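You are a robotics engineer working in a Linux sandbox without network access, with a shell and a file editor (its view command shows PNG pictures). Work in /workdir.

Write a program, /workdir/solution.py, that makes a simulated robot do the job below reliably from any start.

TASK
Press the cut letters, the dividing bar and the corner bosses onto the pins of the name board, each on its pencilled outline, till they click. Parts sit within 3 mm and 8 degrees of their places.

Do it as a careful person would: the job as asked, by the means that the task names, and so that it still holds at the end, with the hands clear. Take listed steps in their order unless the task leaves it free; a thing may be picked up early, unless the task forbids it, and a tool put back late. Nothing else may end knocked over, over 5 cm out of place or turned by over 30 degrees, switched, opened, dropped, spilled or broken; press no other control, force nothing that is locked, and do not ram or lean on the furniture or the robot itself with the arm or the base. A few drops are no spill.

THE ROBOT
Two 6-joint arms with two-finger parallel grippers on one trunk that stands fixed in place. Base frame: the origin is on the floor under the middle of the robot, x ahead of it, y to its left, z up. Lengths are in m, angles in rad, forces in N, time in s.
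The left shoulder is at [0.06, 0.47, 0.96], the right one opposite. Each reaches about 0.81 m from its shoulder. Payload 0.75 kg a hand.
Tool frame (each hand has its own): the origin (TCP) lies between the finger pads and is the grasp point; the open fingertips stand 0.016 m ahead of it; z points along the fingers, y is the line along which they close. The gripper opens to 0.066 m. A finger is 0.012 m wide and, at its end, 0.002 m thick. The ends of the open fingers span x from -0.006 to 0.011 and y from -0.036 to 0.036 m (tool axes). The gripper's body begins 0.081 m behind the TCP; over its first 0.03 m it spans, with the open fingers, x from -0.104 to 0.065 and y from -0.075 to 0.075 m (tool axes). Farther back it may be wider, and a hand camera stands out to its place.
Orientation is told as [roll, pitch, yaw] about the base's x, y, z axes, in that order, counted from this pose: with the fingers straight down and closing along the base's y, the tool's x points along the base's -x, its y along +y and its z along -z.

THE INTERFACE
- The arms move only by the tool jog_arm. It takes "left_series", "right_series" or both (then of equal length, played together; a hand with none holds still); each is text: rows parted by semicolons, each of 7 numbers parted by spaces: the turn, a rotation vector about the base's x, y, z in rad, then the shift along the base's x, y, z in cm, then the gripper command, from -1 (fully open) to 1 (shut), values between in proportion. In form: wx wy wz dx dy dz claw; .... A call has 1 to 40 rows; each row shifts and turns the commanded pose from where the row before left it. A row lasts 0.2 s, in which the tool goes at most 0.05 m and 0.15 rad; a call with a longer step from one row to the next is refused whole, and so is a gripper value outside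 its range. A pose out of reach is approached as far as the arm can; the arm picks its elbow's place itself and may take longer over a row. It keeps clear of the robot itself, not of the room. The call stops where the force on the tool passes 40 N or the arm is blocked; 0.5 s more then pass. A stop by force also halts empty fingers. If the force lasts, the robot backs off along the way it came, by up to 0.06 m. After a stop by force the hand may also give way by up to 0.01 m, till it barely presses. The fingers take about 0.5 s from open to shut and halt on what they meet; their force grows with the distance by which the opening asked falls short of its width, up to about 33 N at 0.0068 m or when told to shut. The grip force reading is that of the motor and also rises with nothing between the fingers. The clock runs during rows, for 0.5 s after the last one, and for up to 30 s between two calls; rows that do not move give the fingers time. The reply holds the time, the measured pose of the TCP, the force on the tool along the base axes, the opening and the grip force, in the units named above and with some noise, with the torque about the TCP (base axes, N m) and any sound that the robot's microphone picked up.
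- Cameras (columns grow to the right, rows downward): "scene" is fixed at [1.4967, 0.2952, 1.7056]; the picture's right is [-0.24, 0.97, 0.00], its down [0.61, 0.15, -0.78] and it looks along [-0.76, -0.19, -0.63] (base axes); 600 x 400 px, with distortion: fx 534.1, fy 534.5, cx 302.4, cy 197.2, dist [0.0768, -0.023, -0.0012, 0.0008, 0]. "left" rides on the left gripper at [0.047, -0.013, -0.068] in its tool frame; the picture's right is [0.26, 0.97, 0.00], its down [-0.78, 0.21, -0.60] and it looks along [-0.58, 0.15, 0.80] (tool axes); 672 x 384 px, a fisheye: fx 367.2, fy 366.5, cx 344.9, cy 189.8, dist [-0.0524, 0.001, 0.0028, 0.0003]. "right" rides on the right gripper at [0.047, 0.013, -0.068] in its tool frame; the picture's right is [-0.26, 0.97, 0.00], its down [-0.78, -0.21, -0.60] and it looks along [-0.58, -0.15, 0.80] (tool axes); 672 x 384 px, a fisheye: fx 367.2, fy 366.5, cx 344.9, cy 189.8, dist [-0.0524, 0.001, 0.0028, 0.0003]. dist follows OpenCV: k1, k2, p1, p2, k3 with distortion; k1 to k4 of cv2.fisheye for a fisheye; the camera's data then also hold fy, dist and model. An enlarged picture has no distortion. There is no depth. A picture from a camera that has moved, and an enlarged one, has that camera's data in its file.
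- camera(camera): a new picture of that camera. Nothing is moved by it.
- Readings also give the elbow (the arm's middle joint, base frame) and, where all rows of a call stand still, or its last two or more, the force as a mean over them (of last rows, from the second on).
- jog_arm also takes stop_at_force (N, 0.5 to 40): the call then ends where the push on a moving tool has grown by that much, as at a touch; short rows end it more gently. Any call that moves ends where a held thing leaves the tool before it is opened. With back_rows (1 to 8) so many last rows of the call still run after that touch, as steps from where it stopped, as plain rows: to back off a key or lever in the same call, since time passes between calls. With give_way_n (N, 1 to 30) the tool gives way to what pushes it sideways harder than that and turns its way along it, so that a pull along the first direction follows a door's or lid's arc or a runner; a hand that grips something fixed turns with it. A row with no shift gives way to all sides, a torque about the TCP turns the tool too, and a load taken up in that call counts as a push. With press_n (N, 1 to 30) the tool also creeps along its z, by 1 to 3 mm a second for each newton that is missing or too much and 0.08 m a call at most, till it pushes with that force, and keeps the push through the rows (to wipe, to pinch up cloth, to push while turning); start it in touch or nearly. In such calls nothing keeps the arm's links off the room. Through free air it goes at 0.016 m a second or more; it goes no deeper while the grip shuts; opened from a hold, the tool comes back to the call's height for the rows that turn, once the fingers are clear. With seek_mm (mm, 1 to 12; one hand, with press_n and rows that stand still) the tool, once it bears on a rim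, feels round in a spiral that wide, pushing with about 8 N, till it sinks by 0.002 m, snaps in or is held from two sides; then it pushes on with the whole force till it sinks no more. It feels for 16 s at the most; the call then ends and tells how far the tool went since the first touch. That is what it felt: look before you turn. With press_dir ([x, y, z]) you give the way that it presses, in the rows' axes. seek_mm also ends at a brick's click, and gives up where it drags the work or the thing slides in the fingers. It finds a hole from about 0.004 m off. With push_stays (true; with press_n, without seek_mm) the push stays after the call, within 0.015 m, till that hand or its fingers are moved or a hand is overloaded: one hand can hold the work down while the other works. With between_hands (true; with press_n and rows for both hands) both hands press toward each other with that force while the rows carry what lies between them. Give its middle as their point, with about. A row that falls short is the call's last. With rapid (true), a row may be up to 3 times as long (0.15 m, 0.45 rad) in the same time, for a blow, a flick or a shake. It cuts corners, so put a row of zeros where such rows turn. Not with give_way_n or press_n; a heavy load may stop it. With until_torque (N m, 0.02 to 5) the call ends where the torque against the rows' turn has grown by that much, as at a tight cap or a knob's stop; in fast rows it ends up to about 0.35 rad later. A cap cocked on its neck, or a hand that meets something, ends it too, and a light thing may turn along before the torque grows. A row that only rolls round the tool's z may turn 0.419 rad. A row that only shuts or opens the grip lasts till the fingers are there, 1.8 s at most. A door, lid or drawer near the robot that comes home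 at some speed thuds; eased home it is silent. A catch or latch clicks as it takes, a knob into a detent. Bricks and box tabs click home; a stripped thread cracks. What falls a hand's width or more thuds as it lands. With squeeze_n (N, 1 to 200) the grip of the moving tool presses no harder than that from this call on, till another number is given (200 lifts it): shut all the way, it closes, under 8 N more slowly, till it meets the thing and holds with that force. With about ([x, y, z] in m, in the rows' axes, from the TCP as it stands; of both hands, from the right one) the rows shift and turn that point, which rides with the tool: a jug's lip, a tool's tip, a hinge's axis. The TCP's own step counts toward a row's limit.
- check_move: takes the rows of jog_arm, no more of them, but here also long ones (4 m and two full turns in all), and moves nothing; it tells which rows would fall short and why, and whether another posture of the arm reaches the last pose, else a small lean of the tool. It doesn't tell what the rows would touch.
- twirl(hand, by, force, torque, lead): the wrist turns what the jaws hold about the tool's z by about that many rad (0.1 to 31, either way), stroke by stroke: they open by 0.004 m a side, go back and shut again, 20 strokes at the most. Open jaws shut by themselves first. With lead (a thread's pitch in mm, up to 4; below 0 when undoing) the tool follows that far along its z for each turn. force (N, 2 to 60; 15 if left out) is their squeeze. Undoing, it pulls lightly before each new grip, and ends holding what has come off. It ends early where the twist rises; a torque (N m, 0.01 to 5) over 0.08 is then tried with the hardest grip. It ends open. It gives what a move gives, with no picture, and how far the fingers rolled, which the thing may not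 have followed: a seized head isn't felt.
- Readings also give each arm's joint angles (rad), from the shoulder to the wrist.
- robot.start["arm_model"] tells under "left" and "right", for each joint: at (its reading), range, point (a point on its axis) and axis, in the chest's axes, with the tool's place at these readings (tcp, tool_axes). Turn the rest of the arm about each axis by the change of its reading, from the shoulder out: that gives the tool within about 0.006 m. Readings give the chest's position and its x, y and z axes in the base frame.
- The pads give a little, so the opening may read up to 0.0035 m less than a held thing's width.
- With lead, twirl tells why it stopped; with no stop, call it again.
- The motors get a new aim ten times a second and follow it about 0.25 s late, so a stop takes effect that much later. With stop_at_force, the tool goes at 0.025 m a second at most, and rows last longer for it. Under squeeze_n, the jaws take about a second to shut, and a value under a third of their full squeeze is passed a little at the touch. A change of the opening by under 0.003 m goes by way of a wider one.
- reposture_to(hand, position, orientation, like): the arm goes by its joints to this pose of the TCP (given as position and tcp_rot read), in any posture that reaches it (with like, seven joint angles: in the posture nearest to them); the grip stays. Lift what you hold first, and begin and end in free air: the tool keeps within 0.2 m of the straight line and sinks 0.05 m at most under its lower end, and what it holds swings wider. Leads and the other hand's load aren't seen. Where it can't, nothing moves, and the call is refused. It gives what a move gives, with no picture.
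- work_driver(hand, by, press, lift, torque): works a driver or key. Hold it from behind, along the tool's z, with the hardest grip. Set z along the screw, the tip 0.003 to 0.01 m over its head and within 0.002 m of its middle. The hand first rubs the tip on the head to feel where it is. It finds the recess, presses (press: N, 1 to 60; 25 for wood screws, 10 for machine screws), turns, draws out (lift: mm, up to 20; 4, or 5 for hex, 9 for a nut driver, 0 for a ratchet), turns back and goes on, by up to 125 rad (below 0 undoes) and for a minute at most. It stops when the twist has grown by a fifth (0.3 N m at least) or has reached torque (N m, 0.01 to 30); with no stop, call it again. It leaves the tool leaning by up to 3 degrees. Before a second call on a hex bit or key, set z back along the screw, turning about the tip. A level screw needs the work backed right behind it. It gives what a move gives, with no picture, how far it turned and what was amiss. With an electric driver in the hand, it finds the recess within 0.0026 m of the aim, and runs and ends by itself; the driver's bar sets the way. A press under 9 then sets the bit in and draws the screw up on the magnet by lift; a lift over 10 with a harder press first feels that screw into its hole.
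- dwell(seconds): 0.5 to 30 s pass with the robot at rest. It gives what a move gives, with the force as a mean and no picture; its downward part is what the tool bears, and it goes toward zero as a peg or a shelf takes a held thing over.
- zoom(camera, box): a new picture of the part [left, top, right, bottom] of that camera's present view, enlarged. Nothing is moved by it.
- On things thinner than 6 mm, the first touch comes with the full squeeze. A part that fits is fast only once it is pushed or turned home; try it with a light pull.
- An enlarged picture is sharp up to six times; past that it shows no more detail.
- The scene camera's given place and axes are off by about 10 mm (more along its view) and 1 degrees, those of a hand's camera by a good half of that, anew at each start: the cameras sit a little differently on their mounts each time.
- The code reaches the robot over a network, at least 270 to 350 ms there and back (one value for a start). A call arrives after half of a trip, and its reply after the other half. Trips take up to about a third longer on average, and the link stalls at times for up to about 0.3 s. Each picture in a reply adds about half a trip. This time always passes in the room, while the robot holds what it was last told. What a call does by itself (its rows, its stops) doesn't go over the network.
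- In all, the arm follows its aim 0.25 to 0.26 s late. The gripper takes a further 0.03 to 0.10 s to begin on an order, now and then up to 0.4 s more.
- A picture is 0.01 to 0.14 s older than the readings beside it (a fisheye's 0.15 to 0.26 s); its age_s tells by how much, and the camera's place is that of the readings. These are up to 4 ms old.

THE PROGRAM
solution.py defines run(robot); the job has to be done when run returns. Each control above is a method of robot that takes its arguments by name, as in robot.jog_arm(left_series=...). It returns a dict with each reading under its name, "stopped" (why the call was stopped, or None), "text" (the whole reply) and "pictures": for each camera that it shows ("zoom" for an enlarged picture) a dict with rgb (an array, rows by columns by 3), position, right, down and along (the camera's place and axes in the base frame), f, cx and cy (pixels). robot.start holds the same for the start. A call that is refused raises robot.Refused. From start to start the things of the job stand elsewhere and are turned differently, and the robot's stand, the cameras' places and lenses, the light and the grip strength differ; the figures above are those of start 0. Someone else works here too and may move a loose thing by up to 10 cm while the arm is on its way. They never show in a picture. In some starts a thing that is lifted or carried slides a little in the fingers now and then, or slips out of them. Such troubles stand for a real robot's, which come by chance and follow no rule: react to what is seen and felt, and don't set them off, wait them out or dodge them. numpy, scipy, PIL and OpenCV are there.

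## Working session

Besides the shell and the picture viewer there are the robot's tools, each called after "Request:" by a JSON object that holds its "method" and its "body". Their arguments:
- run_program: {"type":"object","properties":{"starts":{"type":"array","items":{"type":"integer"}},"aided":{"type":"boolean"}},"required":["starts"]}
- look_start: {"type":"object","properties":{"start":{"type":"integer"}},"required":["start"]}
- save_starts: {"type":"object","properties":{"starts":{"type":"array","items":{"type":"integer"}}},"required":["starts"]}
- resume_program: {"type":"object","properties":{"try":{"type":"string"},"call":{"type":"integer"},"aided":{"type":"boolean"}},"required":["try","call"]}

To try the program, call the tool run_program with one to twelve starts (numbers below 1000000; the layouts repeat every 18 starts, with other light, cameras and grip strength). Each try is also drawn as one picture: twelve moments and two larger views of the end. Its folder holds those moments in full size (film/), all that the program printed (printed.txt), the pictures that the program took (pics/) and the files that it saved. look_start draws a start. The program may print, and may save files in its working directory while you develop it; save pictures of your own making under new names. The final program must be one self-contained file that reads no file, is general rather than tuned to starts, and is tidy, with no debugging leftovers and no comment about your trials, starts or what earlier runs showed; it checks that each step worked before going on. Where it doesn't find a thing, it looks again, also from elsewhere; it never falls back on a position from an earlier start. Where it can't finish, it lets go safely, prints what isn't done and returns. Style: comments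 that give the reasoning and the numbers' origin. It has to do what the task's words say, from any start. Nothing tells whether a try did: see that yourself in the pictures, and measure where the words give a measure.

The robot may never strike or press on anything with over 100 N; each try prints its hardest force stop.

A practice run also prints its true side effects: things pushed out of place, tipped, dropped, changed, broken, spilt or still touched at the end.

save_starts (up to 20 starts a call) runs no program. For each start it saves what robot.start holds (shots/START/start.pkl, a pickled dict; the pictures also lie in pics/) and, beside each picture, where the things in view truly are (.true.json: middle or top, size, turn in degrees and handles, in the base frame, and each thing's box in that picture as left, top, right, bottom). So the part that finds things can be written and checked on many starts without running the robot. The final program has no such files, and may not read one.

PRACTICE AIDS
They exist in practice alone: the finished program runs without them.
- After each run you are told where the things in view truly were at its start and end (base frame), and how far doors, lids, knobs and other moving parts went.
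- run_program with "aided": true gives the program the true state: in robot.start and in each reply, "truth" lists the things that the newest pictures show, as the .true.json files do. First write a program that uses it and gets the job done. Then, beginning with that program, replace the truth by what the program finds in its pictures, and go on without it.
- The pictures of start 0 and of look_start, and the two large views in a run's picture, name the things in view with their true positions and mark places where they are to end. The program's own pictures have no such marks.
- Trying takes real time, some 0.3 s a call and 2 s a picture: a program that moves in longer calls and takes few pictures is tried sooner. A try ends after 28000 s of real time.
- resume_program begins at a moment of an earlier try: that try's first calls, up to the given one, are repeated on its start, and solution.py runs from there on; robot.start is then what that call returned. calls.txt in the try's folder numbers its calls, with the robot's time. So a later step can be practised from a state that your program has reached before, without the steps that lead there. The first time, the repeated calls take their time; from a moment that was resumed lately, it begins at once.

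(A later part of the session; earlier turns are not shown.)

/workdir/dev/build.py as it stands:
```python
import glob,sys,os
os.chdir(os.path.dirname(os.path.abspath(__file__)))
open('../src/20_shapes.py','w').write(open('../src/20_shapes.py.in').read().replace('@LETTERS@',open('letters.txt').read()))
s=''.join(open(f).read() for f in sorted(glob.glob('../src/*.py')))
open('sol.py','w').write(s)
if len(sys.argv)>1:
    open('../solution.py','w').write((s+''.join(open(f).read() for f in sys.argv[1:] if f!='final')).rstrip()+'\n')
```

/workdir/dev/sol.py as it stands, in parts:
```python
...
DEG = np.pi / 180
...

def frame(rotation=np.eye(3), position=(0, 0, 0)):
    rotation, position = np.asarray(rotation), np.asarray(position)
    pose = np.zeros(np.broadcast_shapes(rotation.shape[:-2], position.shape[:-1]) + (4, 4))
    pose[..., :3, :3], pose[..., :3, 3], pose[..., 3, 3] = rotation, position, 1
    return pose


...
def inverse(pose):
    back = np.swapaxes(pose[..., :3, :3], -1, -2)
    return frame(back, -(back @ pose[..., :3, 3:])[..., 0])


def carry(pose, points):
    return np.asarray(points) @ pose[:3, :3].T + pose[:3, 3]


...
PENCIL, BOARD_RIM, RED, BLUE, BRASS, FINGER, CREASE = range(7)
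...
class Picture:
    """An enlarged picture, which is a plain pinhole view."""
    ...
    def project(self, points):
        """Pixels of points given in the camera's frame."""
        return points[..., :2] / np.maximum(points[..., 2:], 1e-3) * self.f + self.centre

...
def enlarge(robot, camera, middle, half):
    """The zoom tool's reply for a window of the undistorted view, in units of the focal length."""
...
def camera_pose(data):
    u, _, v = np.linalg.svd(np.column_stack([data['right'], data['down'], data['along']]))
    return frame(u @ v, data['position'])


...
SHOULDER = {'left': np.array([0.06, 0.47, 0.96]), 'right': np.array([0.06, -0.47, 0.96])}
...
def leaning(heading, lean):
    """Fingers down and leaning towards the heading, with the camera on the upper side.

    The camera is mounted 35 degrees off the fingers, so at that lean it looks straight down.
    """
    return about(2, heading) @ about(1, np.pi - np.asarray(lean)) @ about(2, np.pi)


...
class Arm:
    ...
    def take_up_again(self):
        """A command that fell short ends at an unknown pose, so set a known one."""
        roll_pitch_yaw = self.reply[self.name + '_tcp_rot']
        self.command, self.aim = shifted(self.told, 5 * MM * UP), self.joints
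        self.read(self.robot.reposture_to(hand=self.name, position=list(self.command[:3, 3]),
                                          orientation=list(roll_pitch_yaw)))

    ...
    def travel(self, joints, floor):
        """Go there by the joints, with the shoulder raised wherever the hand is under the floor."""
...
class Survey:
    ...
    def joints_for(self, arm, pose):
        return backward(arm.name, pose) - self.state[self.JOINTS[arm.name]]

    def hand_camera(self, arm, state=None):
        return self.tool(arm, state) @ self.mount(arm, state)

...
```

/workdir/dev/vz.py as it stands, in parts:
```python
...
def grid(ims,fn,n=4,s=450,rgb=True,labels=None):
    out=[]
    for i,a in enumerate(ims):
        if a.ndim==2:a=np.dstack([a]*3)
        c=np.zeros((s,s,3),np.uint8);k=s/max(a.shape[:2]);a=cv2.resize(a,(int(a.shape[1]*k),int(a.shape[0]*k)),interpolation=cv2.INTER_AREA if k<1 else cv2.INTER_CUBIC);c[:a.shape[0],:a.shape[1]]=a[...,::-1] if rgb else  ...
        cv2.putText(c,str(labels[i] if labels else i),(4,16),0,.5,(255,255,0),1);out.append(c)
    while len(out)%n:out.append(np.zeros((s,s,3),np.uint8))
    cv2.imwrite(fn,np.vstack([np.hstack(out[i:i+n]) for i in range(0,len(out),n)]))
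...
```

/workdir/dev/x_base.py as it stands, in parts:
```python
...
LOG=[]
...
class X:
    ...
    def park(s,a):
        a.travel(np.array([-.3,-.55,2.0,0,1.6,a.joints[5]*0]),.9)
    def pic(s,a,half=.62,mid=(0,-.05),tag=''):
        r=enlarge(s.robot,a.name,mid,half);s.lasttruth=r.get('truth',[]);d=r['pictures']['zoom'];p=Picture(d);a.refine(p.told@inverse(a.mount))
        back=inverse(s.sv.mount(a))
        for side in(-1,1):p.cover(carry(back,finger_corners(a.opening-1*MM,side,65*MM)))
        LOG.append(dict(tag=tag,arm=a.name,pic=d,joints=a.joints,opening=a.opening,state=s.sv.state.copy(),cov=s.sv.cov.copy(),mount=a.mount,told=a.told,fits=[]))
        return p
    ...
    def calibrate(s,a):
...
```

```bash
cd /workdir/dev; cat > b1.py <<'E'
import pickle,sys
from sol import *;from vz import *
ims=[];lab=[]
for r in('013_start12','013_start3'):
    L=pickle.load(open(f'../runs/{r}/D.pkl','rb'))
    for i,l in enumerate(L):
        for e,T in l['fits']:
            if (e[:,6]==BRASS).all():
                p=Picture(l['pic']);uv=p.project(T[:3,3]);h=int(p.f*.017/T[2,3]);u,v=uv.astype(int)
                im=p.rgb[max(v-h,0):v+h,max(u-h,0):u+h].astype(np.uint8)
                ims.append(im);lab.append('%s %d %s'%(r[4:],i,l['tag']))
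grid(ims,'../v/a.png',4,470,labels=lab)
E
python3 b1.py; python3 - <<'E'
import json
t=json.load(open('/workdir/shots/0/pics/000_scene.true.json')) if __import__('os').path.exists('/workdir/shots/0/pics/000_scene.true.json') else None
import glob;print(glob.glob('/workdir/shots/0/**',recursive=True))
if t:print(json.dumps(t)[:200]);print([x for x in (t if isinstance(t,list) else t['things']) if 'boss' in x['name']][:1])
E
```

```text
['/workdir/shots/0/', '/workdir/shots/0/start.pkl', '/workdir/shots/0/pics', '/workdir/shots/0/pics/000_scene.png', '/workdir/shots/0/pics/000_left.json', '/workdir/shots/0/pics/000_left.png', '/workdir/shots/0/pics/000_scene.json', '/workdir/shots/0/pics/000_scene.true.json', '/workdir/shots/0/pics/000_right.true.json', '/workdir/shots/0/pics/000_right.png', '/workdir/shots/0/pics/000_left.true.json', '/workdir/shots/0/pics/000_right.json']
{"time_s": 0.0, "things": [{"name": "name board", "centre": [0.557, 0.036, 0.75], "size": [0.32, 0.19, 0.021], "yaw": -90.0, "tilt": 0, "foot_top_z": [0.74, 0.761], "box": [204, 218, 346, 293]}, {"nam
[{'name': 'corner boss', 'centre': [0.5, -0.157, 0.748], 'size': [0.019, 0.019, 0.017], 'yaw': 83.0, 'tilt': 0, 'foot_top_z': [0.74, 0.757], 'box': [209, 223, 217, 231]}]
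```

View /workdir/v/a.png

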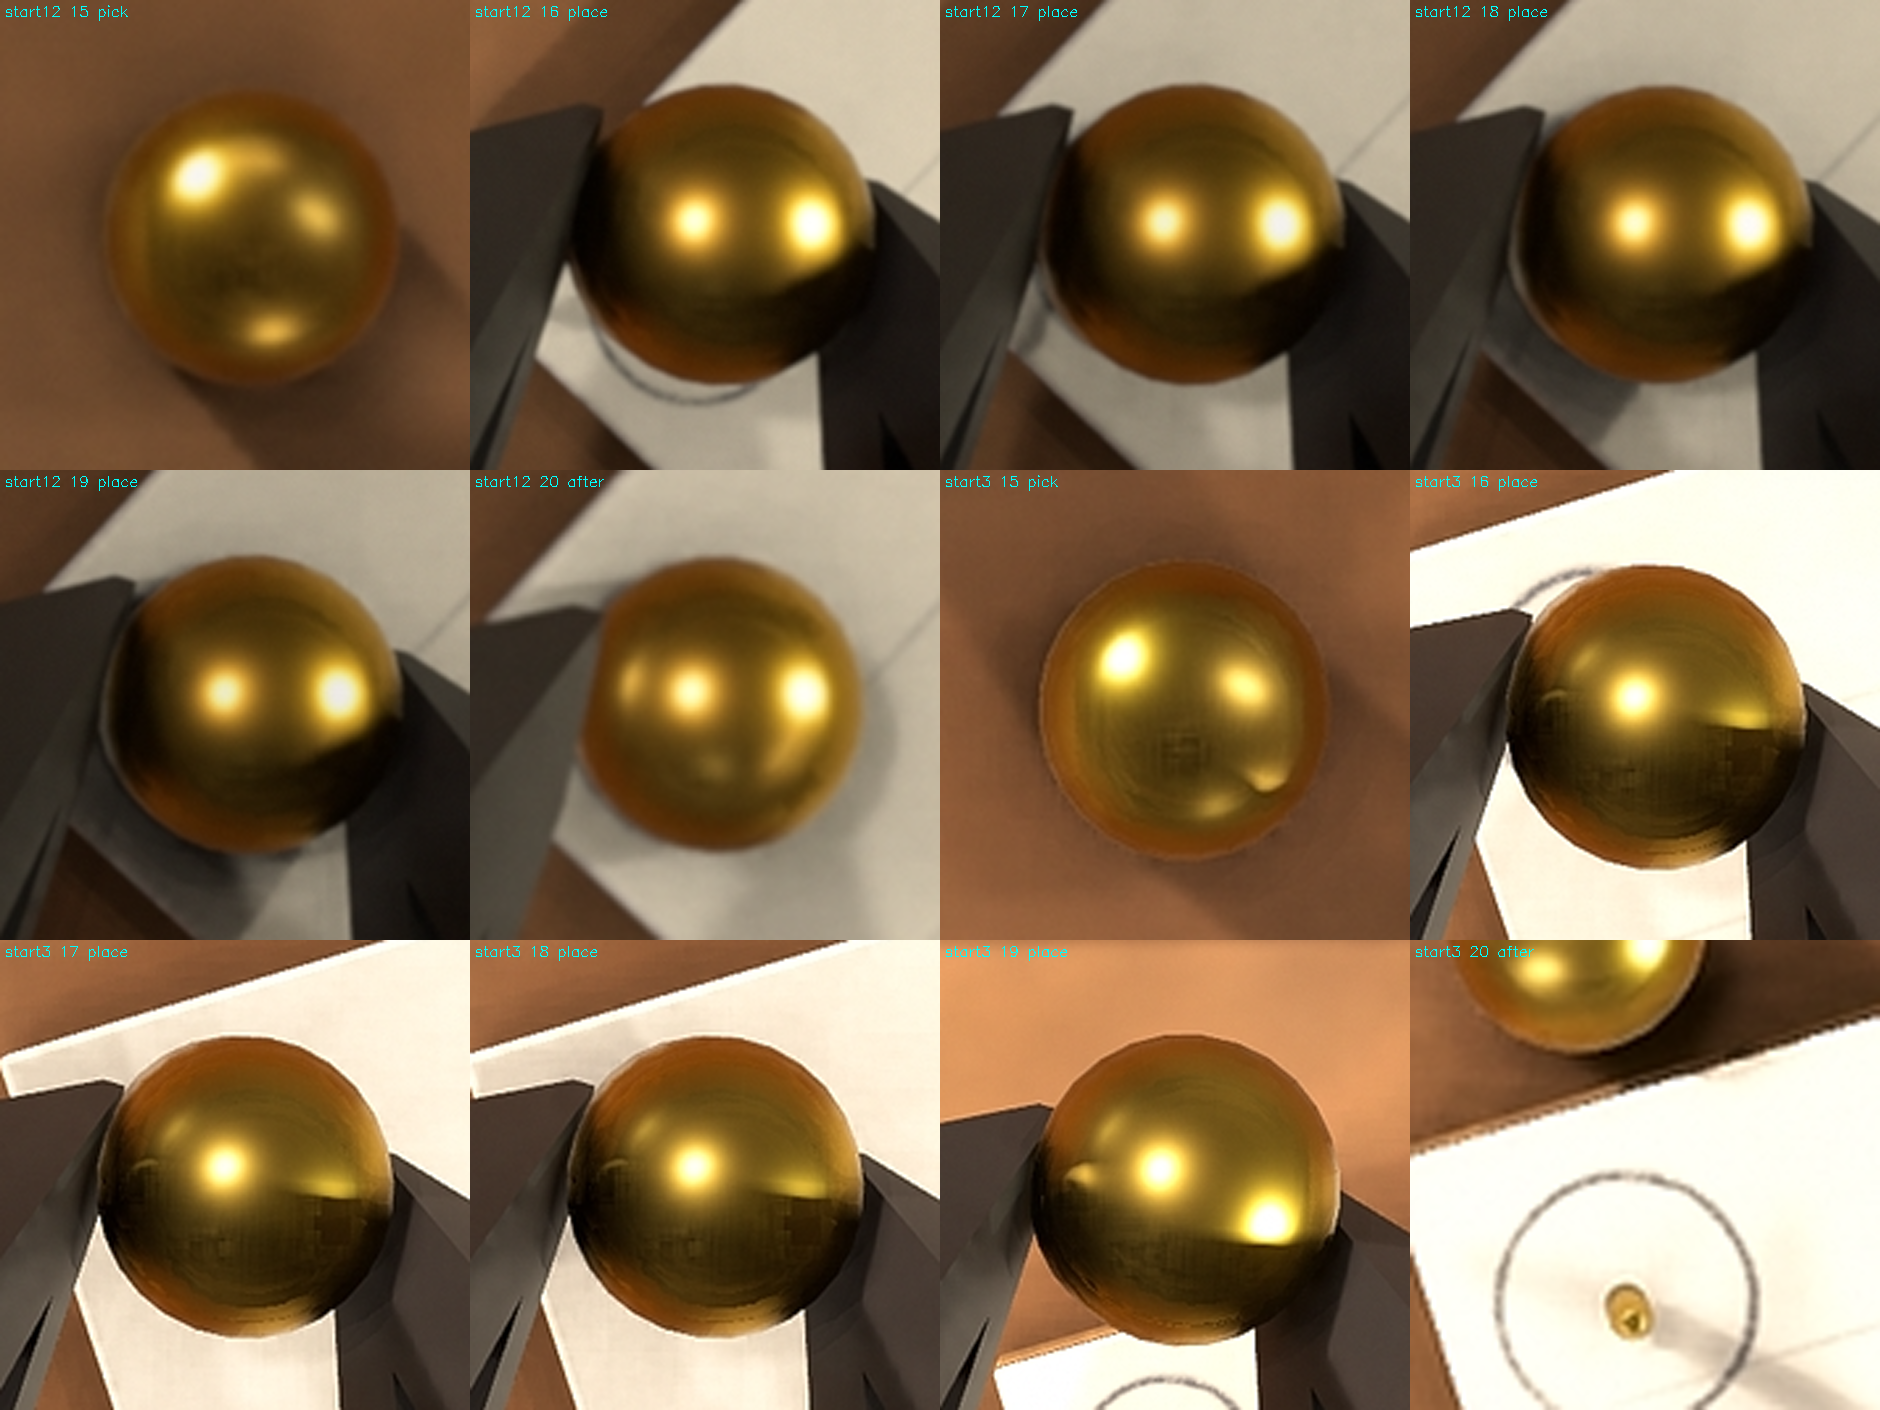

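```bash
cd /workdir/dev; cat > b2.py <<'E'
import pickle,sys,glob,json
from sol import *;from vz import *
# side views of bosses in any logged picture
ims=[];lab=[]
for f in sorted(glob.glob('../runs/0*/pics/*.true.json'))+sorted(glob.glob('../shots/*/pics/*[lr]*t.true.json')):
    t=json.load(open(f))
    for x in t['things']:
        if 'boss' in x['name'] and 'box' in x:
            b=x['box'];c=json.load(open(f.replace('.true','')))
            v=np.array(c['position'])-x['centre'];el=np.degrees(np.arcsin(v[2]/np.linalg.norm(v)))
            ims.append((el,b[2]-b[0],f,b))
print(len(ims))
ims=[i for i in ims if i[0]<60 and i[1]>25];ims.sort(key=lambda i:-i[1]*(90-i[0])**2)
o=[]
for el,w,f,b in ims[:12]:
    im=cv2.imread(f.replace('.true.json','.png'))[...,::-1];m=w//2
    o.append(im[max(b[1]-m,0):b[3]+m,max(b[0]-m,0):b[2]+m]);lab.append('%.0f %d %s'%(el,w,f[8:40]))
grid(o,'../v/a.png',4,450,labels=lab)
E
python3 b2.py; ls ../runs/013_start12/pics | head
```

```text
107
000_left.json
000_left.png
000_right.json
000_right.png
000_scene.json
000_scene.png
007_zoom.json
007_zoom.png
011_zoom.json
011_zoom.pngTraceback (most recent call last):
  File "/workdir/dev/b2.py", line 18, in <module>
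    grid(o,'../v/a.png',4,450,labels=lab)
    ~~~~^^^^^^^^^^^^^^^^^^^^^^^^^^^^^^^^^
  File "/workdir/dev/vz.py", line 6, in grid
    c=np.zeros((s,s,3),np.uint8);k=s/max(a.shape[:2]);a=cv2.resize(a,(int(a.shape[1]*k),int(a.shape[0]*k)),interpolation=cv2.INTER_AREA if k<1 else cv2.INTER_CUBIC);c[:a.shape[0],:a.shape[1]]=a[...,::-1] if rgb else a
                                                        ~~~~~~~~~~^^^^^^^^^^^^^^^^^^^^^^^^^^^^^^^^^^^^^^^^^^^^^^^^^^^^^^^^^^^^^^^^^^^^^^^^^^^^^^^^^^^^^^^^^^^^^^^^^^
cv2.error: OpenCV(4.12.0) /io/opencv/modules/imgproc/src/resize.cpp:4208: error: (-215:Assertion failed) !ssize.empty() in function 'resize'
```

View /workdir/v/a.png

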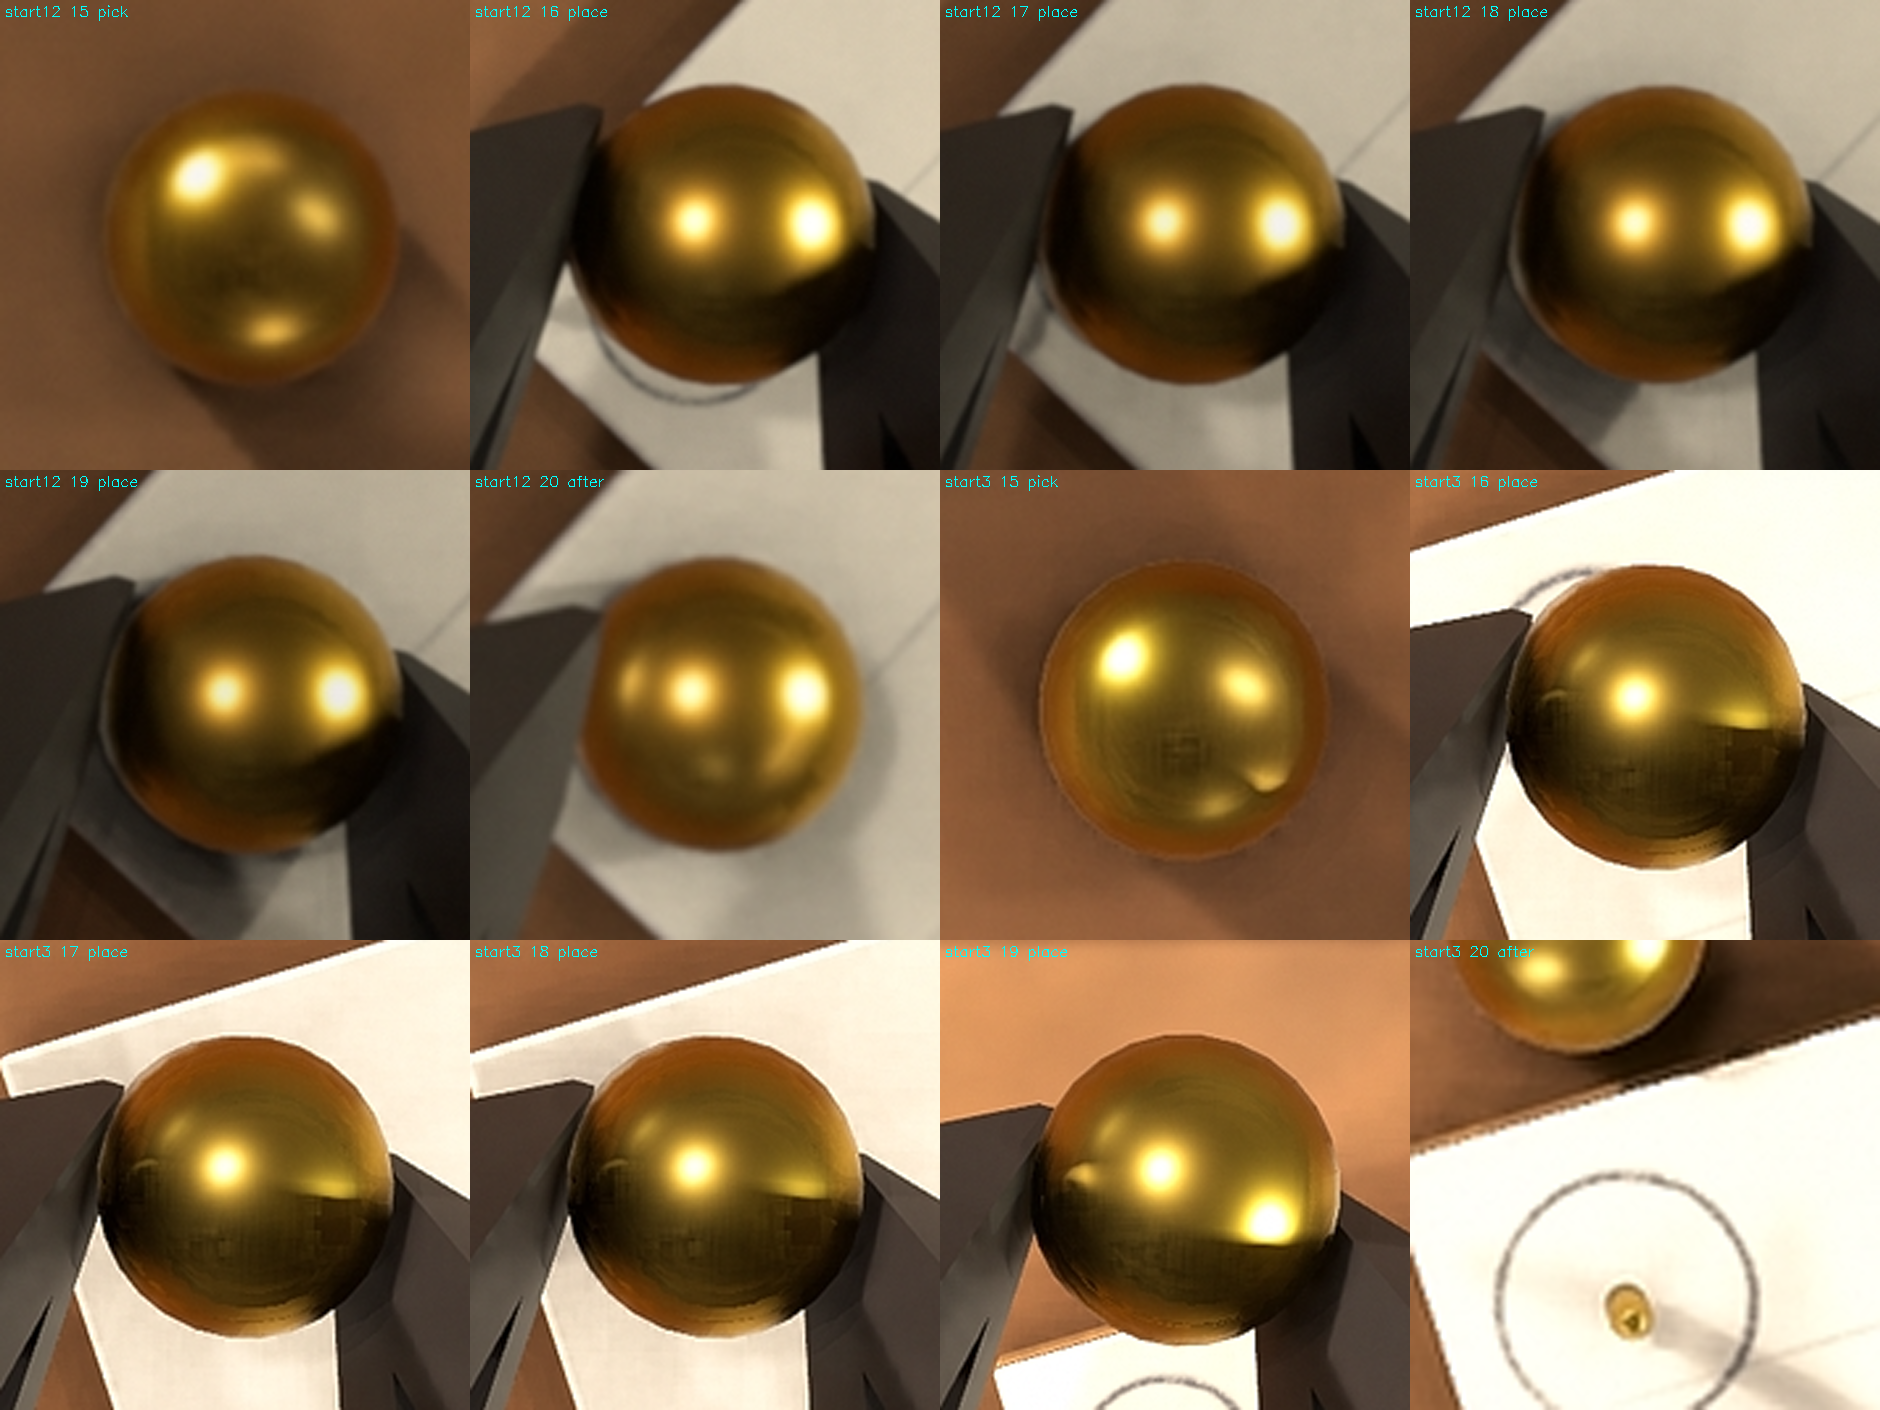

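```bash
cd /workdir/dev
cat > x6.py <<'E'
def main(robot):
    s=X(robot)
    for a in s.arms.values():a.take_up_again();a.sag[1]=.024;s.park(a)
    r=robot.camera(camera='scene');d=r['pictures']['scene'];LOG.append(dict(tag='plain',pic=d,truth=r.get('truth'),truth0=s.tr))
    C=inverse(camera_pose(d));g=np.array([(x,y,.74) for x in np.arange(.2,.85,.02) for y in np.arange(-.76,.77,.02)])
    g=g[np.min([np.linalg.norm(g[:,:2]-sh[:2],axis=1) for sh in SHOULDER.values()],0)<.78]
    u=carry(C,g);u=u[:,:2]/u[:,2:];lim=np.array([d['cx'],d['cy']])/d['f'];u=u[(abs(u)<lim).all(1)]
    half=np.array([.165,.11]);lo,hi=u.min(0),u.max(0);n=np.ceil((hi-lo)/(1.85*half)).astype(int);k=0
    for x in np.linspace(lo[0]+half[0],hi[0]-half[0],n[0]):
        for y in np.linspace(lo[1]+half[1],hi[1]-half[1],n[1]):
            if (abs(u-(x,y))<half*.8).all(1).any():LOG.append(dict(tag='tile',pic=enlarge(robot,'scene',(x,y),half[0])['pictures']['zoom']));k+=1
    print('tiles',k,n)
    if abs(s.tr[0]['centre'][0]-.424)<.002:
        a=s.arms['left'];s.calibrate(a);c=np.array(s.tr[12]['centre']);hd=np.arctan2(c[1]-.47,c[0]-.06)+.5
        for back,lean,z in((0,30,.8),(.0,0,.8),(.04,-25,.79),(.1,-25,.785)):
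            a.claw=-1;T=frame(leaning(hd,lean*DEG),(c[0]+back*np.cos(hd),c[1]+back*np.sin(hd),z));a.travel(s.sv.joints_for(a,T),.765)
            v=carry(inverse(s.sv.hand_camera(a)),c);s.pic(a,.25,v[:2]/v[2],tag='boss');LOG[-1]['C']=s.sv.hand_camera(a);LOG[-1]['c']=c
E
python3 build.py x_base.py x6.py
```

```text
(no output)
```

Request:
{"method": "run_program", "body": {"starts": [18,19,20,21,22,23,24,25,26], "aided": true}}

```text
start 18: the program ran to its end; ended at 20 s after 21 calls; force stops 0; side effects: none; picture: runs/014_start18/film.png
truly, at the start (base frame, m): name board middle [0.557, 0.036, 0.75], turned -90.0 degrees; cut letter middle [0.716, -0.356, 0.746], turned 5.0 degrees; cut letter middle [0.532, 0.263, 0.746], turned -163.0 degrees; cut letter middle [0.725, -0.198, 0.746], turned -67.0 degrees; cut letter middle [0.612, -0.195, 0.746], turned -147.0 degrees; cut letter middle [0.622, -0.328, 0.746], turned -179.0 degrees; cut letter middle [0.623, 0.477, 0.746], turned -13.0 degrees; cut letter middle [0.612, 0.268, 0.746], turned -93.0 degrees; cut letter middle [0.564, 0.374, 0.746], turned -154.0 degrees; dividing bar middle [0.477, -0.326, 0.746], turned 81.0 degrees; corner boss middle [0.5, -0.157, 0.748], turned 83.0 degrees; corner boss middle [0.564, -0.336, 0.748], turned -151.0 degrees; corner boss middle [0.647, 0.398, 0.748], turned -154.0 degrees; corner boss middle [0.682, 0.17, 0.748], turned -7.0 degrees
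truly, at the end (base frame, m): name board middle [0.557, 0.036, 0.75], turned -90.0 degrees; cut letter middle [0.716, -0.356, 0.746], turned 5.0 degrees; cut letter middle [0.532, 0.263, 0.746], turned -163.0 degrees; cut letter middle [0.725, -0.198, 0.746], turned -67.0 degrees; cut letter middle [0.612, -0.195, 0.746], turned -147.0 degrees; cut letter middle [0.622, -0.328, 0.746], turned -179.0 degrees; cut letter middle [0.623, 0.477, 0.746], turned -13.0 degrees; cut letter middle [0.612, 0.268, 0.746], turned -93.0 degrees; cut letter middle [0.564, 0.374, 0.746], turned -154.0 degrees; dividing bar middle [0.477, -0.326, 0.746], turned 81.0 degrees; corner boss middle [0.5, -0.157, 0.748], turned 83.0 degrees; corner boss middle [0.564, -0.336, 0.748], turned -151.0 degrees; corner boss middle [0.647, 0.398, 0.748], turned -154.0 degrees; corner boss middle [0.682, 0.17, 0.748], turned -7.0 degrees
tiles 16 [5 4]
real 25.101601123809814

start 19: the program ran to its end; ended at 20 s after 17 calls; force stops 0; side effects: none; picture: runs/014_start19/film.png
truly, at the start (base frame, m): name board middle [0.564, 0.143, 0.75], turned -89.0 degrees; cut letter middle [0.554, -0.292, 0.746], turned -121.0 degrees; cut letter middle [0.423, 0.479, 0.746], turned -84.0 degrees; cut letter middle [0.464, -0.268, 0.746], turned 107.0 degrees; cut letter middle [0.53, -0.084, 0.746], turned -94.0 degrees; cut letter middle [0.624, -0.086, 0.746], turned 116.0 degrees; cut letter middle [0.51, 0.53, 0.746], turned 179.0 degrees; cut letter middle [0.656, 0.37, 0.746], turned 83.0 degrees; cut letter middle [0.504, 0.347, 0.746], turned 155.0 degrees; dividing bar middle [0.517, -0.193, 0.746], turned -11.0 degrees; corner boss middle [0.43, -0.125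, 0.748], turned 133.0 degrees; corner boss middle [0.425, 0.007, 0.748], turned -59.0 degrees; corner boss middle [0.596, 0.457, 0.748], turned 73.0 degrees; corner boss middle [0.442, 0.553, 0.748], turned -22.0 degrees; set square middle [0.693, 0.326, 0.741], turned 102.0 degrees; clip jaw middle [0.67, 0.487, 0.754], turned to -0.0 degrees (shut 0.0, open 40.0)
truly, at the end (base frame, m): name board middle [0.564, 0.143, 0.75], turned -89.0 degrees; cut letter middle [0.554, -0.292, 0.746], turned -121.0 degrees; cut letter middle [0.423, 0.479, 0.746], turned -84.0 degrees; cut letter middle [0.464, -0.268, 0.746], turned 107.0 degrees; cut letter middle [0.53, -0.084, 0.746], turned -94.0 degrees; cut letter middle [0.624, -0.086, 0.746], turned 116.0 degrees; cut letter middle [0.51, 0.53, 0.746], turned 179.0 degrees; cut letter middle [0.656, 0.37, 0.746], turned 83.0 degrees; cut letter middle [0.504, 0.347, 0.746], turned 155.0 degrees; dividing bar middle [0.517, -0.193, 0.746], turned -11.0 degrees; corner boss middle [0.43, -0.125, 0.748], turned 133.0 degrees; corner boss middle [0.425, 0.007, 0.748], turned -59.0 degrees; corner boss middle [0.596, 0.457, 0.748], turned 73.0 degrees; corner boss middle [0.442, 0.553, 0.748], turned -22.0 degrees
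truly, parts that move: clip jaw turns from 0 (shut) to 40 (open) degrees: -0 at the start, -0 to -0 on the way, -0 at the end
tiles 12 [4 3]
real 23.383959770202637

start 20: the program ran to its end; ended at 23 s after 24 calls; force stops 0; side effects: none; picture: runs/014_start20/film.png
truly, at the start (base frame, m): name board middle [0.515, 0.134, 0.75], turned -87.0 degrees; cut letter middle [0.619, -0.085, 0.746], turned -131.0 degrees; cut letter middle [0.398, 0.495, 0.746], turned 167.0 degrees; cut letter middle [0.481, -0.119, 0.746], turned 117.0 degrees; cut letter middle [0.49, -0.318, 0.746], turned -82.0 degrees; cut letter middle [0.384, -0.294, 0.746], turned -121.0 degrees; cut letter middle [0.608, 0.388, 0.746], turned 121.0 degrees; cut letter middle [0.428, 0.366, 0.746], turned -96.0 degrees; cut letter middle [0.544, 0.501, 0.746], turned 122.0 degrees; dividing bar middle [0.465, -0.235, 0.746], turned 0.0 degrees; corner boss middle [0.459, -0.061, 0.748], turned 118.0 degrees; corner boss middle [0.374, -0.081, 0.748], turned -177.0 degrees; corner boss middle [0.37, 0.364, 0.748], turned -172.0 degrees; corner boss middle [0.543, 0.394, 0.748], turned -126.0 degrees; set square middle [0.643, 0.326, 0.741], turned 102.0 degrees
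truly, at the end (base frame, m): name board middle [0.515, 0.134, 0.75], turned -87.0 degrees; cut letter middle [0.619, -0.085, 0.746], turned -131.0 degrees; cut letter middle [0.398, 0.495, 0.746], turned 167.0 degrees; cut letter middle [0.481, -0.119, 0.746], turned 117.0 degrees; cut letter middle [0.49, -0.318, 0.746], turned -82.0 degrees; cut letter middle [0.384, -0.294, 0.746], turned -121.0 degrees; cut letter middle [0.608, 0.388, 0.746], turned 121.0 degrees; cut letter middle [0.428, 0.366, 0.746], turned -96.0 degrees; cut letter middle [0.544, 0.501, 0.746], turned 122.0 degrees; dividing bar middle [0.465, -0.235, 0.746], turned 0.0 degrees; corner boss middle [0.459, -0.061, 0.748], turned 118.0 degrees; corner boss middle [0.374, -0.081, 0.748], turned -177.0 degrees; corner boss middle [0.37, 0.364, 0.748], turned -172.0 degrees; corner boss middle [0.543, 0.394, 0.748], turned -126.0 degrees
tiles 19 [5 4]
real 31.678776264190674

start 21: the program ran to its end; ended at 67 s after 32 calls; force stops 0; side effects: none; picture: runs/014_start21/film.png
truly, at the start (base frame, m): name board middle [0.424, 0.184, 0.75], turned -93.0 degrees; cut letter middle [0.32, -0.117, 0.746], turned 8.0 degrees; cut letter middle [0.501, 0.459, 0.746], turned 80.0 degrees; cut letter middle [0.431, -0.129, 0.746], turned 20.0 degrees; cut letter middle [0.337, -0.269, 0.746], turned -108.0 degrees; cut letter middle [0.431, -0.032, 0.746], turned -159.0 degrees; cut letter middle [0.337, 0.417, 0.746], turned -26.0 degrees; cut letter middle [0.429, 0.541, 0.746], turned 3.0 degrees; cut letter middle [0.332, 0.544, 0.746], turned 45.0 degrees; dividing bar middle [0.402, -0.183, 0.746], turned 0.0 degrees; corner boss middle [0.319, -0.019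, 0.748], turned 8.0 degrees; corner boss middle [0.532, -0.263, 0.748], turned -162.0 degrees; corner boss middle [0.402, 0.417, 0.748], turned 115.0 degrees; corner boss middle [0.497, 0.382, 0.748], turned -149.0 degrees; clip jaw middle [0.57, 0.537, 0.754], turned to -0.0 degrees (shut 0.0, open 40.0); set square middle [0.593, 0.376, 0.741], turned 102.0 degrees
truly, at the end (base frame, m): name board middle [0.424, 0.184, 0.75], turned -93.0 degrees; cut letter middle [0.32, -0.117, 0.746], turned 8.0 degrees; cut letter middle [0.501, 0.459, 0.746], turned 80.0 degrees; cut letter middle [0.431, -0.129, 0.746], turned 20.0 degrees; cut letter middle [0.337, -0.269, 0.746], turned -108.0 degrees; cut letter middle [0.431, -0.032, 0.746], turned -159.0 degrees; cut letter middle [0.337, 0.417, 0.746], turned -26.0 degrees; cut letter middle [0.429, 0.541, 0.746], turned 3.0 degrees; cut letter middle [0.332, 0.544, 0.746], turned 45.0 degrees; dividing bar middle [0.402, -0.183, 0.746], turned 0.0 degrees; corner boss middle [0.319, -0.019, 0.748], turned 8.0 degrees; corner boss middle [0.532, -0.263, 0.748], turned -162.0 degrees; corner boss middle [0.402, 0.417, 0.748], turned 115.0 degrees; corner boss middle [0.497, 0.382, 0.748], turned -149.0 degrees; clip jaw middle [0.57, 0.537, 0.754], turned to -0.0 degrees (shut 0.0, open 40.0); binder clip middle [0.576, 0.535, 0.748], turned 160.0 degrees
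truly, parts that move: clip jaw turns from 0 (shut) to 40 (open) degrees: -0 at the start, -0 to -0 on the way, -0 at the end
tiles 12 [4 3]
 fingers 0.99 [ 0.22  0.02  0.01 -4.19  2.18  3.56]
 board 0.13 200 [ 4.41 -7.84 -1.76  8.06  1.86 -7.55]
 fingers 0.99 [ 0.04  0.02 -0.02  0.37 -0.1  -0.66]
 board 0.95 1975 [  4.35   4.53  -2.79 -18.11   0.94 -13.91]
 fingers 0.98 [-0.06  0.03 -0.02 -0.08 -0.03  0.12]
 board 0.94 1540 [-0.74 -0.44 -0.1   2.1  -4.38 -0.87]
[-42.71  -6.99  -7.48  99.08  63.43 -16.66   0.     0.     0.     0.     0.     0.    -7.29   4.35   1.92  -1.21  -2.35  -4.98   0.     0.     0.     0.     0.     0.     0.     0.     0.     0.     0.     0.  ]
real 56.37064290046692

start 22: the program ran to its end; ended at 17 s after 20 calls; force stops 0; side effects: none; picture: runs/014_start22/film.png
truly, at the start (base frame, m): name board middle [0.577, 0.097, 0.75], turned -94.0 degrees; cut letter middle [0.607, -0.245, 0.746], turned -113.0 degrees; cut letter middle [0.609, 0.46, 0.746], turned -153.0 degrees; cut letter middle [0.64, -0.139, 0.746], turned -167.0 degrees; cut letter middle [0.48, -0.144, 0.746], turned 61.0 degrees; cut letter middle [0.691, -0.328, 0.746], turned 80.0 degrees; cut letter middle [0.695, 0.336, 0.746], turned 97.0 degrees; cut letter middle [0.609, 0.348, 0.746], turned -78.0 degrees; cut letter middle [0.533, 0.316, 0.746], turned -108.0 degrees; dividing bar middle [0.477, -0.349, 0.746], turned 83.0 degrees; corner boss middle [0.617, -0.316, 0.748], turned 51.0 degrees; corner boss middle [0.548, -0.178, 0.748], turned -97.0 degrees; corner boss middle [0.485, 0.393, 0.748], turned 87.0 degrees; corner boss middle [0.467, 0.355, 0.748], turned -99.0 degrees
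truly, at the end (base frame, m): name board middle [0.577, 0.097, 0.75], turned -94.0 degrees; cut letter middle [0.607, -0.245, 0.746], turned -113.0 degrees; cut letter middle [0.609, 0.46, 0.746], turned -153.0 degrees; cut letter middle [0.64, -0.139, 0.746], turned -167.0 degrees; cut letter middle [0.48, -0.144, 0.746], turned 61.0 degrees; cut letter middle [0.691, -0.328, 0.746], turned 80.0 degrees; cut letter middle [0.695, 0.336, 0.746], turned 97.0 degrees; cut letter middle [0.609, 0.348, 0.746], turned -78.0 degrees; cut letter middle [0.533, 0.316, 0.746], turned -108.0 degrees; dividing bar middle [0.477, -0.349, 0.746], turned 83.0 degrees; corner boss middle [0.617, -0.316, 0.748], turned 51.0 degrees; corner boss middle [0.548, -0.178, 0.748], turned -97.0 degrees; corner boss middle [0.485, 0.393, 0.748], turned 87.0 degrees; corner boss middle [0.467, 0.355, 0.748], turned -99.0 degrees
tiles 15 [5 3]
real 21.80360722541809

start 23: the program ran to its end; ended at 22 s after 25 calls; force stops 0; side effects: none; picture: runs/014_start23/film.png
truly, at the start (base frame, m): name board middle [0.51, 0.082, 0.75], turned -95.0 degrees; cut letter middle [0.468, -0.229, 0.746], turned -122.0 degrees; cut letter middle [0.543, 0.505, 0.746], turned 94.0 degrees; cut letter middle [0.59, -0.402, 0.746], turned 144.0 degrees; cut letter middle [0.498, -0.136, 0.746], turned -77.0 degrees; cut letter middle [0.634, -0.166, 0.746], turned 82.0 degrees; cut letter middle [0.492, 0.352, 0.746], turned -76.0 degrees; cut letter middle [0.627, 0.307, 0.746], turned -12.0 degrees; cut letter middle [0.432, 0.354, 0.746], turned 95.0 degrees; dividing bar middle [0.506, -0.302, 0.746], turned -8.0 degrees; corner boss middle [0.429, -0.119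, 0.748], turned -97.0 degrees; corner boss middle [0.42, -0.161, 0.748], turned -173.0 degrees; corner boss middle [0.586, 0.372, 0.748], turned -143.0 degrees; corner boss middle [0.69, 0.379, 0.748], turned 130.0 degrees
truly, at the end (base frame, m): name board middle [0.51, 0.082, 0.75], turned -95.0 degrees; cut letter middle [0.468, -0.229, 0.746], turned -122.0 degrees; cut letter middle [0.543, 0.505, 0.746], turned 94.0 degrees; cut letter middle [0.59, -0.402, 0.746], turned 144.0 degrees; cut letter middle [0.498, -0.136, 0.746], turned -77.0 degrees; cut letter middle [0.634, -0.166, 0.746], turned 82.0 degrees; cut letter middle [0.492, 0.352, 0.746], turned -76.0 degrees; cut letter middle [0.627, 0.307, 0.746], turned -12.0 degrees; cut letter middle [0.432, 0.354, 0.746], turned 95.0 degrees; dividing bar middle [0.506, -0.302, 0.746], turned -8.0 degrees; corner boss middle [0.429, -0.119, 0.748], turned -97.0 degrees; corner boss middle [0.42, -0.161, 0.748], turned -173.0 degrees; corner boss middle [0.586, 0.372, 0.748], turned -143.0 degrees; corner boss middle [0.69, 0.379, 0.748], turned 130.0 degrees
tiles 20 [5 5]
real 26.810731410980225

start 24: the program ran to its end; ended at 19 s after 20 calls; force stops 0; side effects: none; picture: runs/014_start24/film.png
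truly, at the start (base frame, m): name board middle [0.513, 0.096, 0.75], turned -86.0 degrees; cut letter middle [0.45, -0.121, 0.746], turned -69.0 degrees; cut letter middle [0.693, 0.274, 0.748], turned -173.0 degrees; cut letter middle [0.64, -0.348, 0.746], turned 109.0 degrees; cut letter middle [0.652, -0.114, 0.746], turned -5.0 degrees; cut letter middle [0.422, -0.39, 0.746], turned 19.0 degrees; cut letter middle [0.42, 0.396, 0.746], turned 174.0 degrees; cut letter middle [0.508, 0.331, 0.746], turned 87.0 degrees; cut letter middle [0.537, 0.511, 0.746], turned -62.0 degrees; dividing bar middle [0.515, -0.285, 0.746], turned 0.0 degrees; corner boss middle [0.536, -0.115, 0.748], turned 11.0 degrees; corner boss middle [0.652, -0.187, 0.748], turned -89.0 degrees; corner boss middle [0.691, 0.374, 0.748], turned -154.0 degrees; corner boss middle [0.608, 0.369, 0.748], turned -89.0 degrees
truly, at the end (base frame, m): name board middle [0.513, 0.096, 0.75], turned -86.0 degrees; cut letter middle [0.45, -0.121, 0.746], turned -69.0 degrees; cut letter middle [0.693, 0.274, 0.748], turned -173.0 degrees; cut letter middle [0.64, -0.348, 0.746], turned 109.0 degrees; cut letter middle [0.652, -0.114, 0.746], turned -5.0 degrees; cut letter middle [0.422, -0.39, 0.746], turned 19.0 degrees; cut letter middle [0.42, 0.396, 0.746], turned 174.0 degrees; cut letter middle [0.508, 0.331, 0.746], turned 87.0 degrees; cut letter middle [0.537, 0.511, 0.746], turned -62.0 degrees; dividing bar middle [0.515, -0.285, 0.746], turned 0.0 degrees; corner boss middle [0.536, -0.115, 0.748], turned 11.0 degrees; corner boss middle [0.652, -0.187, 0.748], turned -89.0 degrees; corner boss middle [0.691, 0.374, 0.748], turned -154.0 degrees; corner boss middle [0.608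, 0.369, 0.748], turned -89.0 degrees
tiles 15 [5 3]
real 22.647741317749023

start 25: the program ran to its end; ended at 19 s after 17 calls; force stops 0; side effects: none; picture: runs/014_start25/film.png
truly, at the start (base frame, m): name board middle [0.503, 0.079, 0.75], turned 94.0 degrees; cut letter middle [0.478, -0.21, 0.746], turned -84.0 degrees; cut letter middle [0.471, 0.515, 0.746], turned 7.0 degrees; cut letter middle [0.548, -0.216, 0.746], turned -79.0 degrees; cut letter middle [0.55, -0.135, 0.746], turned -86.0 degrees; cut letter middle [0.664, -0.098, 0.746], turned -17.0 degrees; cut letter middle [0.424, 0.372, 0.746], turned -63.0 degrees; cut letter middle [0.525, 0.38, 0.746], turned -169.0 degrees; cut letter middle [0.652, 0.346, 0.746], turned -77.0 degrees; dividing bar middle [0.488, -0.332, 0.746], turned -138.0 degrees; corner boss middle [0.451, -0.129, 0.748], turned -23.0 degrees; corner boss middle [0.627, -0.271, 0.748], turned -103.0 degrees; corner boss middle [0.522, 0.29, 0.748], turned -76.0 degrees; corner boss middle [0.552, 0.46, 0.748], turned 103.0 degrees
truly, at the end (base frame, m): name board middle [0.503, 0.079, 0.75], turned 94.0 degrees; cut letter middle [0.478, -0.21, 0.746], turned -84.0 degrees; cut letter middle [0.471, 0.515, 0.746], turned 7.0 degrees; cut letter middle [0.548, -0.216, 0.746], turned -79.0 degrees; cut letter middle [0.55, -0.135, 0.746], turned -86.0 degrees; cut letter middle [0.664, -0.098, 0.746], turned -17.0 degrees; cut letter middle [0.424, 0.372, 0.746], turned -63.0 degrees; cut letter middle [0.525, 0.38, 0.746], turned -169.0 degrees; cut letter middle [0.652, 0.346, 0.746], turned -77.0 degrees; dividing bar middle [0.488, -0.332, 0.746], turned -138.0 degrees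; corner boss middle [0.451, -0.129, 0.748], turned -23.0 degrees; corner boss middle [0.627, -0.271, 0.748], turned -103.0 degrees; corner boss middle [0.522, 0.29, 0.748], turned -76.0 degrees; corner boss middle [0.552, 0.46, 0.748], turned 103.0 degrees
tiles 12 [4 3]
real 19.87256646156311

start 26: the program ran to its end; ended at 19 s after 20 calls; force stops 0; side effects: none; picture: runs/014_start26/film.png
truly, at the start (base frame, m): name board middle [0.535, 0.09, 0.75], turned -90.0 degrees; cut letter middle [0.667, -0.328, 0.746], turned 115.0 degrees; cut letter middle [0.461, 0.381, 0.746], turned -19.0 degrees; cut letter middle [0.606, -0.223, 0.746], turned -84.0 degrees; cut letter middle [0.513, -0.162, 0.746], turned -98.0 degrees; cut letter middle [0.638, -0.117, 0.746], turned -79.0 degrees; cut letter middle [0.483, 0.467, 0.746], turned 119.0 degrees; cut letter middle [0.573, 0.361, 0.746], turned -83.0 degrees; cut letter middle [0.574, 0.457, 0.746], turned 16.0 degrees; dividing bar middle [0.466, -0.367, 0.746], turned -154.0 degrees; corner boss middle [0.413, -0.117, 0.748], turned -26.0 degrees; corner boss middle [0.601, -0.276, 0.748], turned 149.0 degrees; corner boss middle [0.633, 0.295, 0.748], turned 63.0 degrees; corner boss middle [0.448, 0.299, 0.748], turned 132.0 degrees
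truly, at the end (base frame, m): name board middle [0.535, 0.09, 0.75], turned -90.0 degrees; cut letter middle [0.667, -0.328, 0.746], turned 115.0 degrees; cut letter middle [0.461, 0.381, 0.746], turned -19.0 degrees; cut letter middle [0.606, -0.223, 0.746], turned -84.0 degrees; cut letter middle [0.513, -0.162, 0.746], turned -98.0 degrees; cut letter middle [0.638, -0.117, 0.746], turned -79.0 degrees; cut letter middle [0.483, 0.467, 0.746], turned 119.0 degrees; cut letter middle [0.573, 0.361, 0.746], turned -83.0 degrees; cut letter middle [0.574, 0.457, 0.746], turned 16.0 degrees; dividing bar middle [0.466, -0.367, 0.746], turned -154.0 degrees; corner boss middle [0.413, -0.117, 0.748], turned -26.0 degrees; corner boss middle [0.601, -0.276, 0.748], turned 149.0 degrees; corner boss middle [0.633, 0.295, 0.748], turned 63.0 degrees; corner boss middle [0.448, 0.299, 0.748], turned 132.0 degrees
tiles 15 [5 3]
real 24.672523975372314
```

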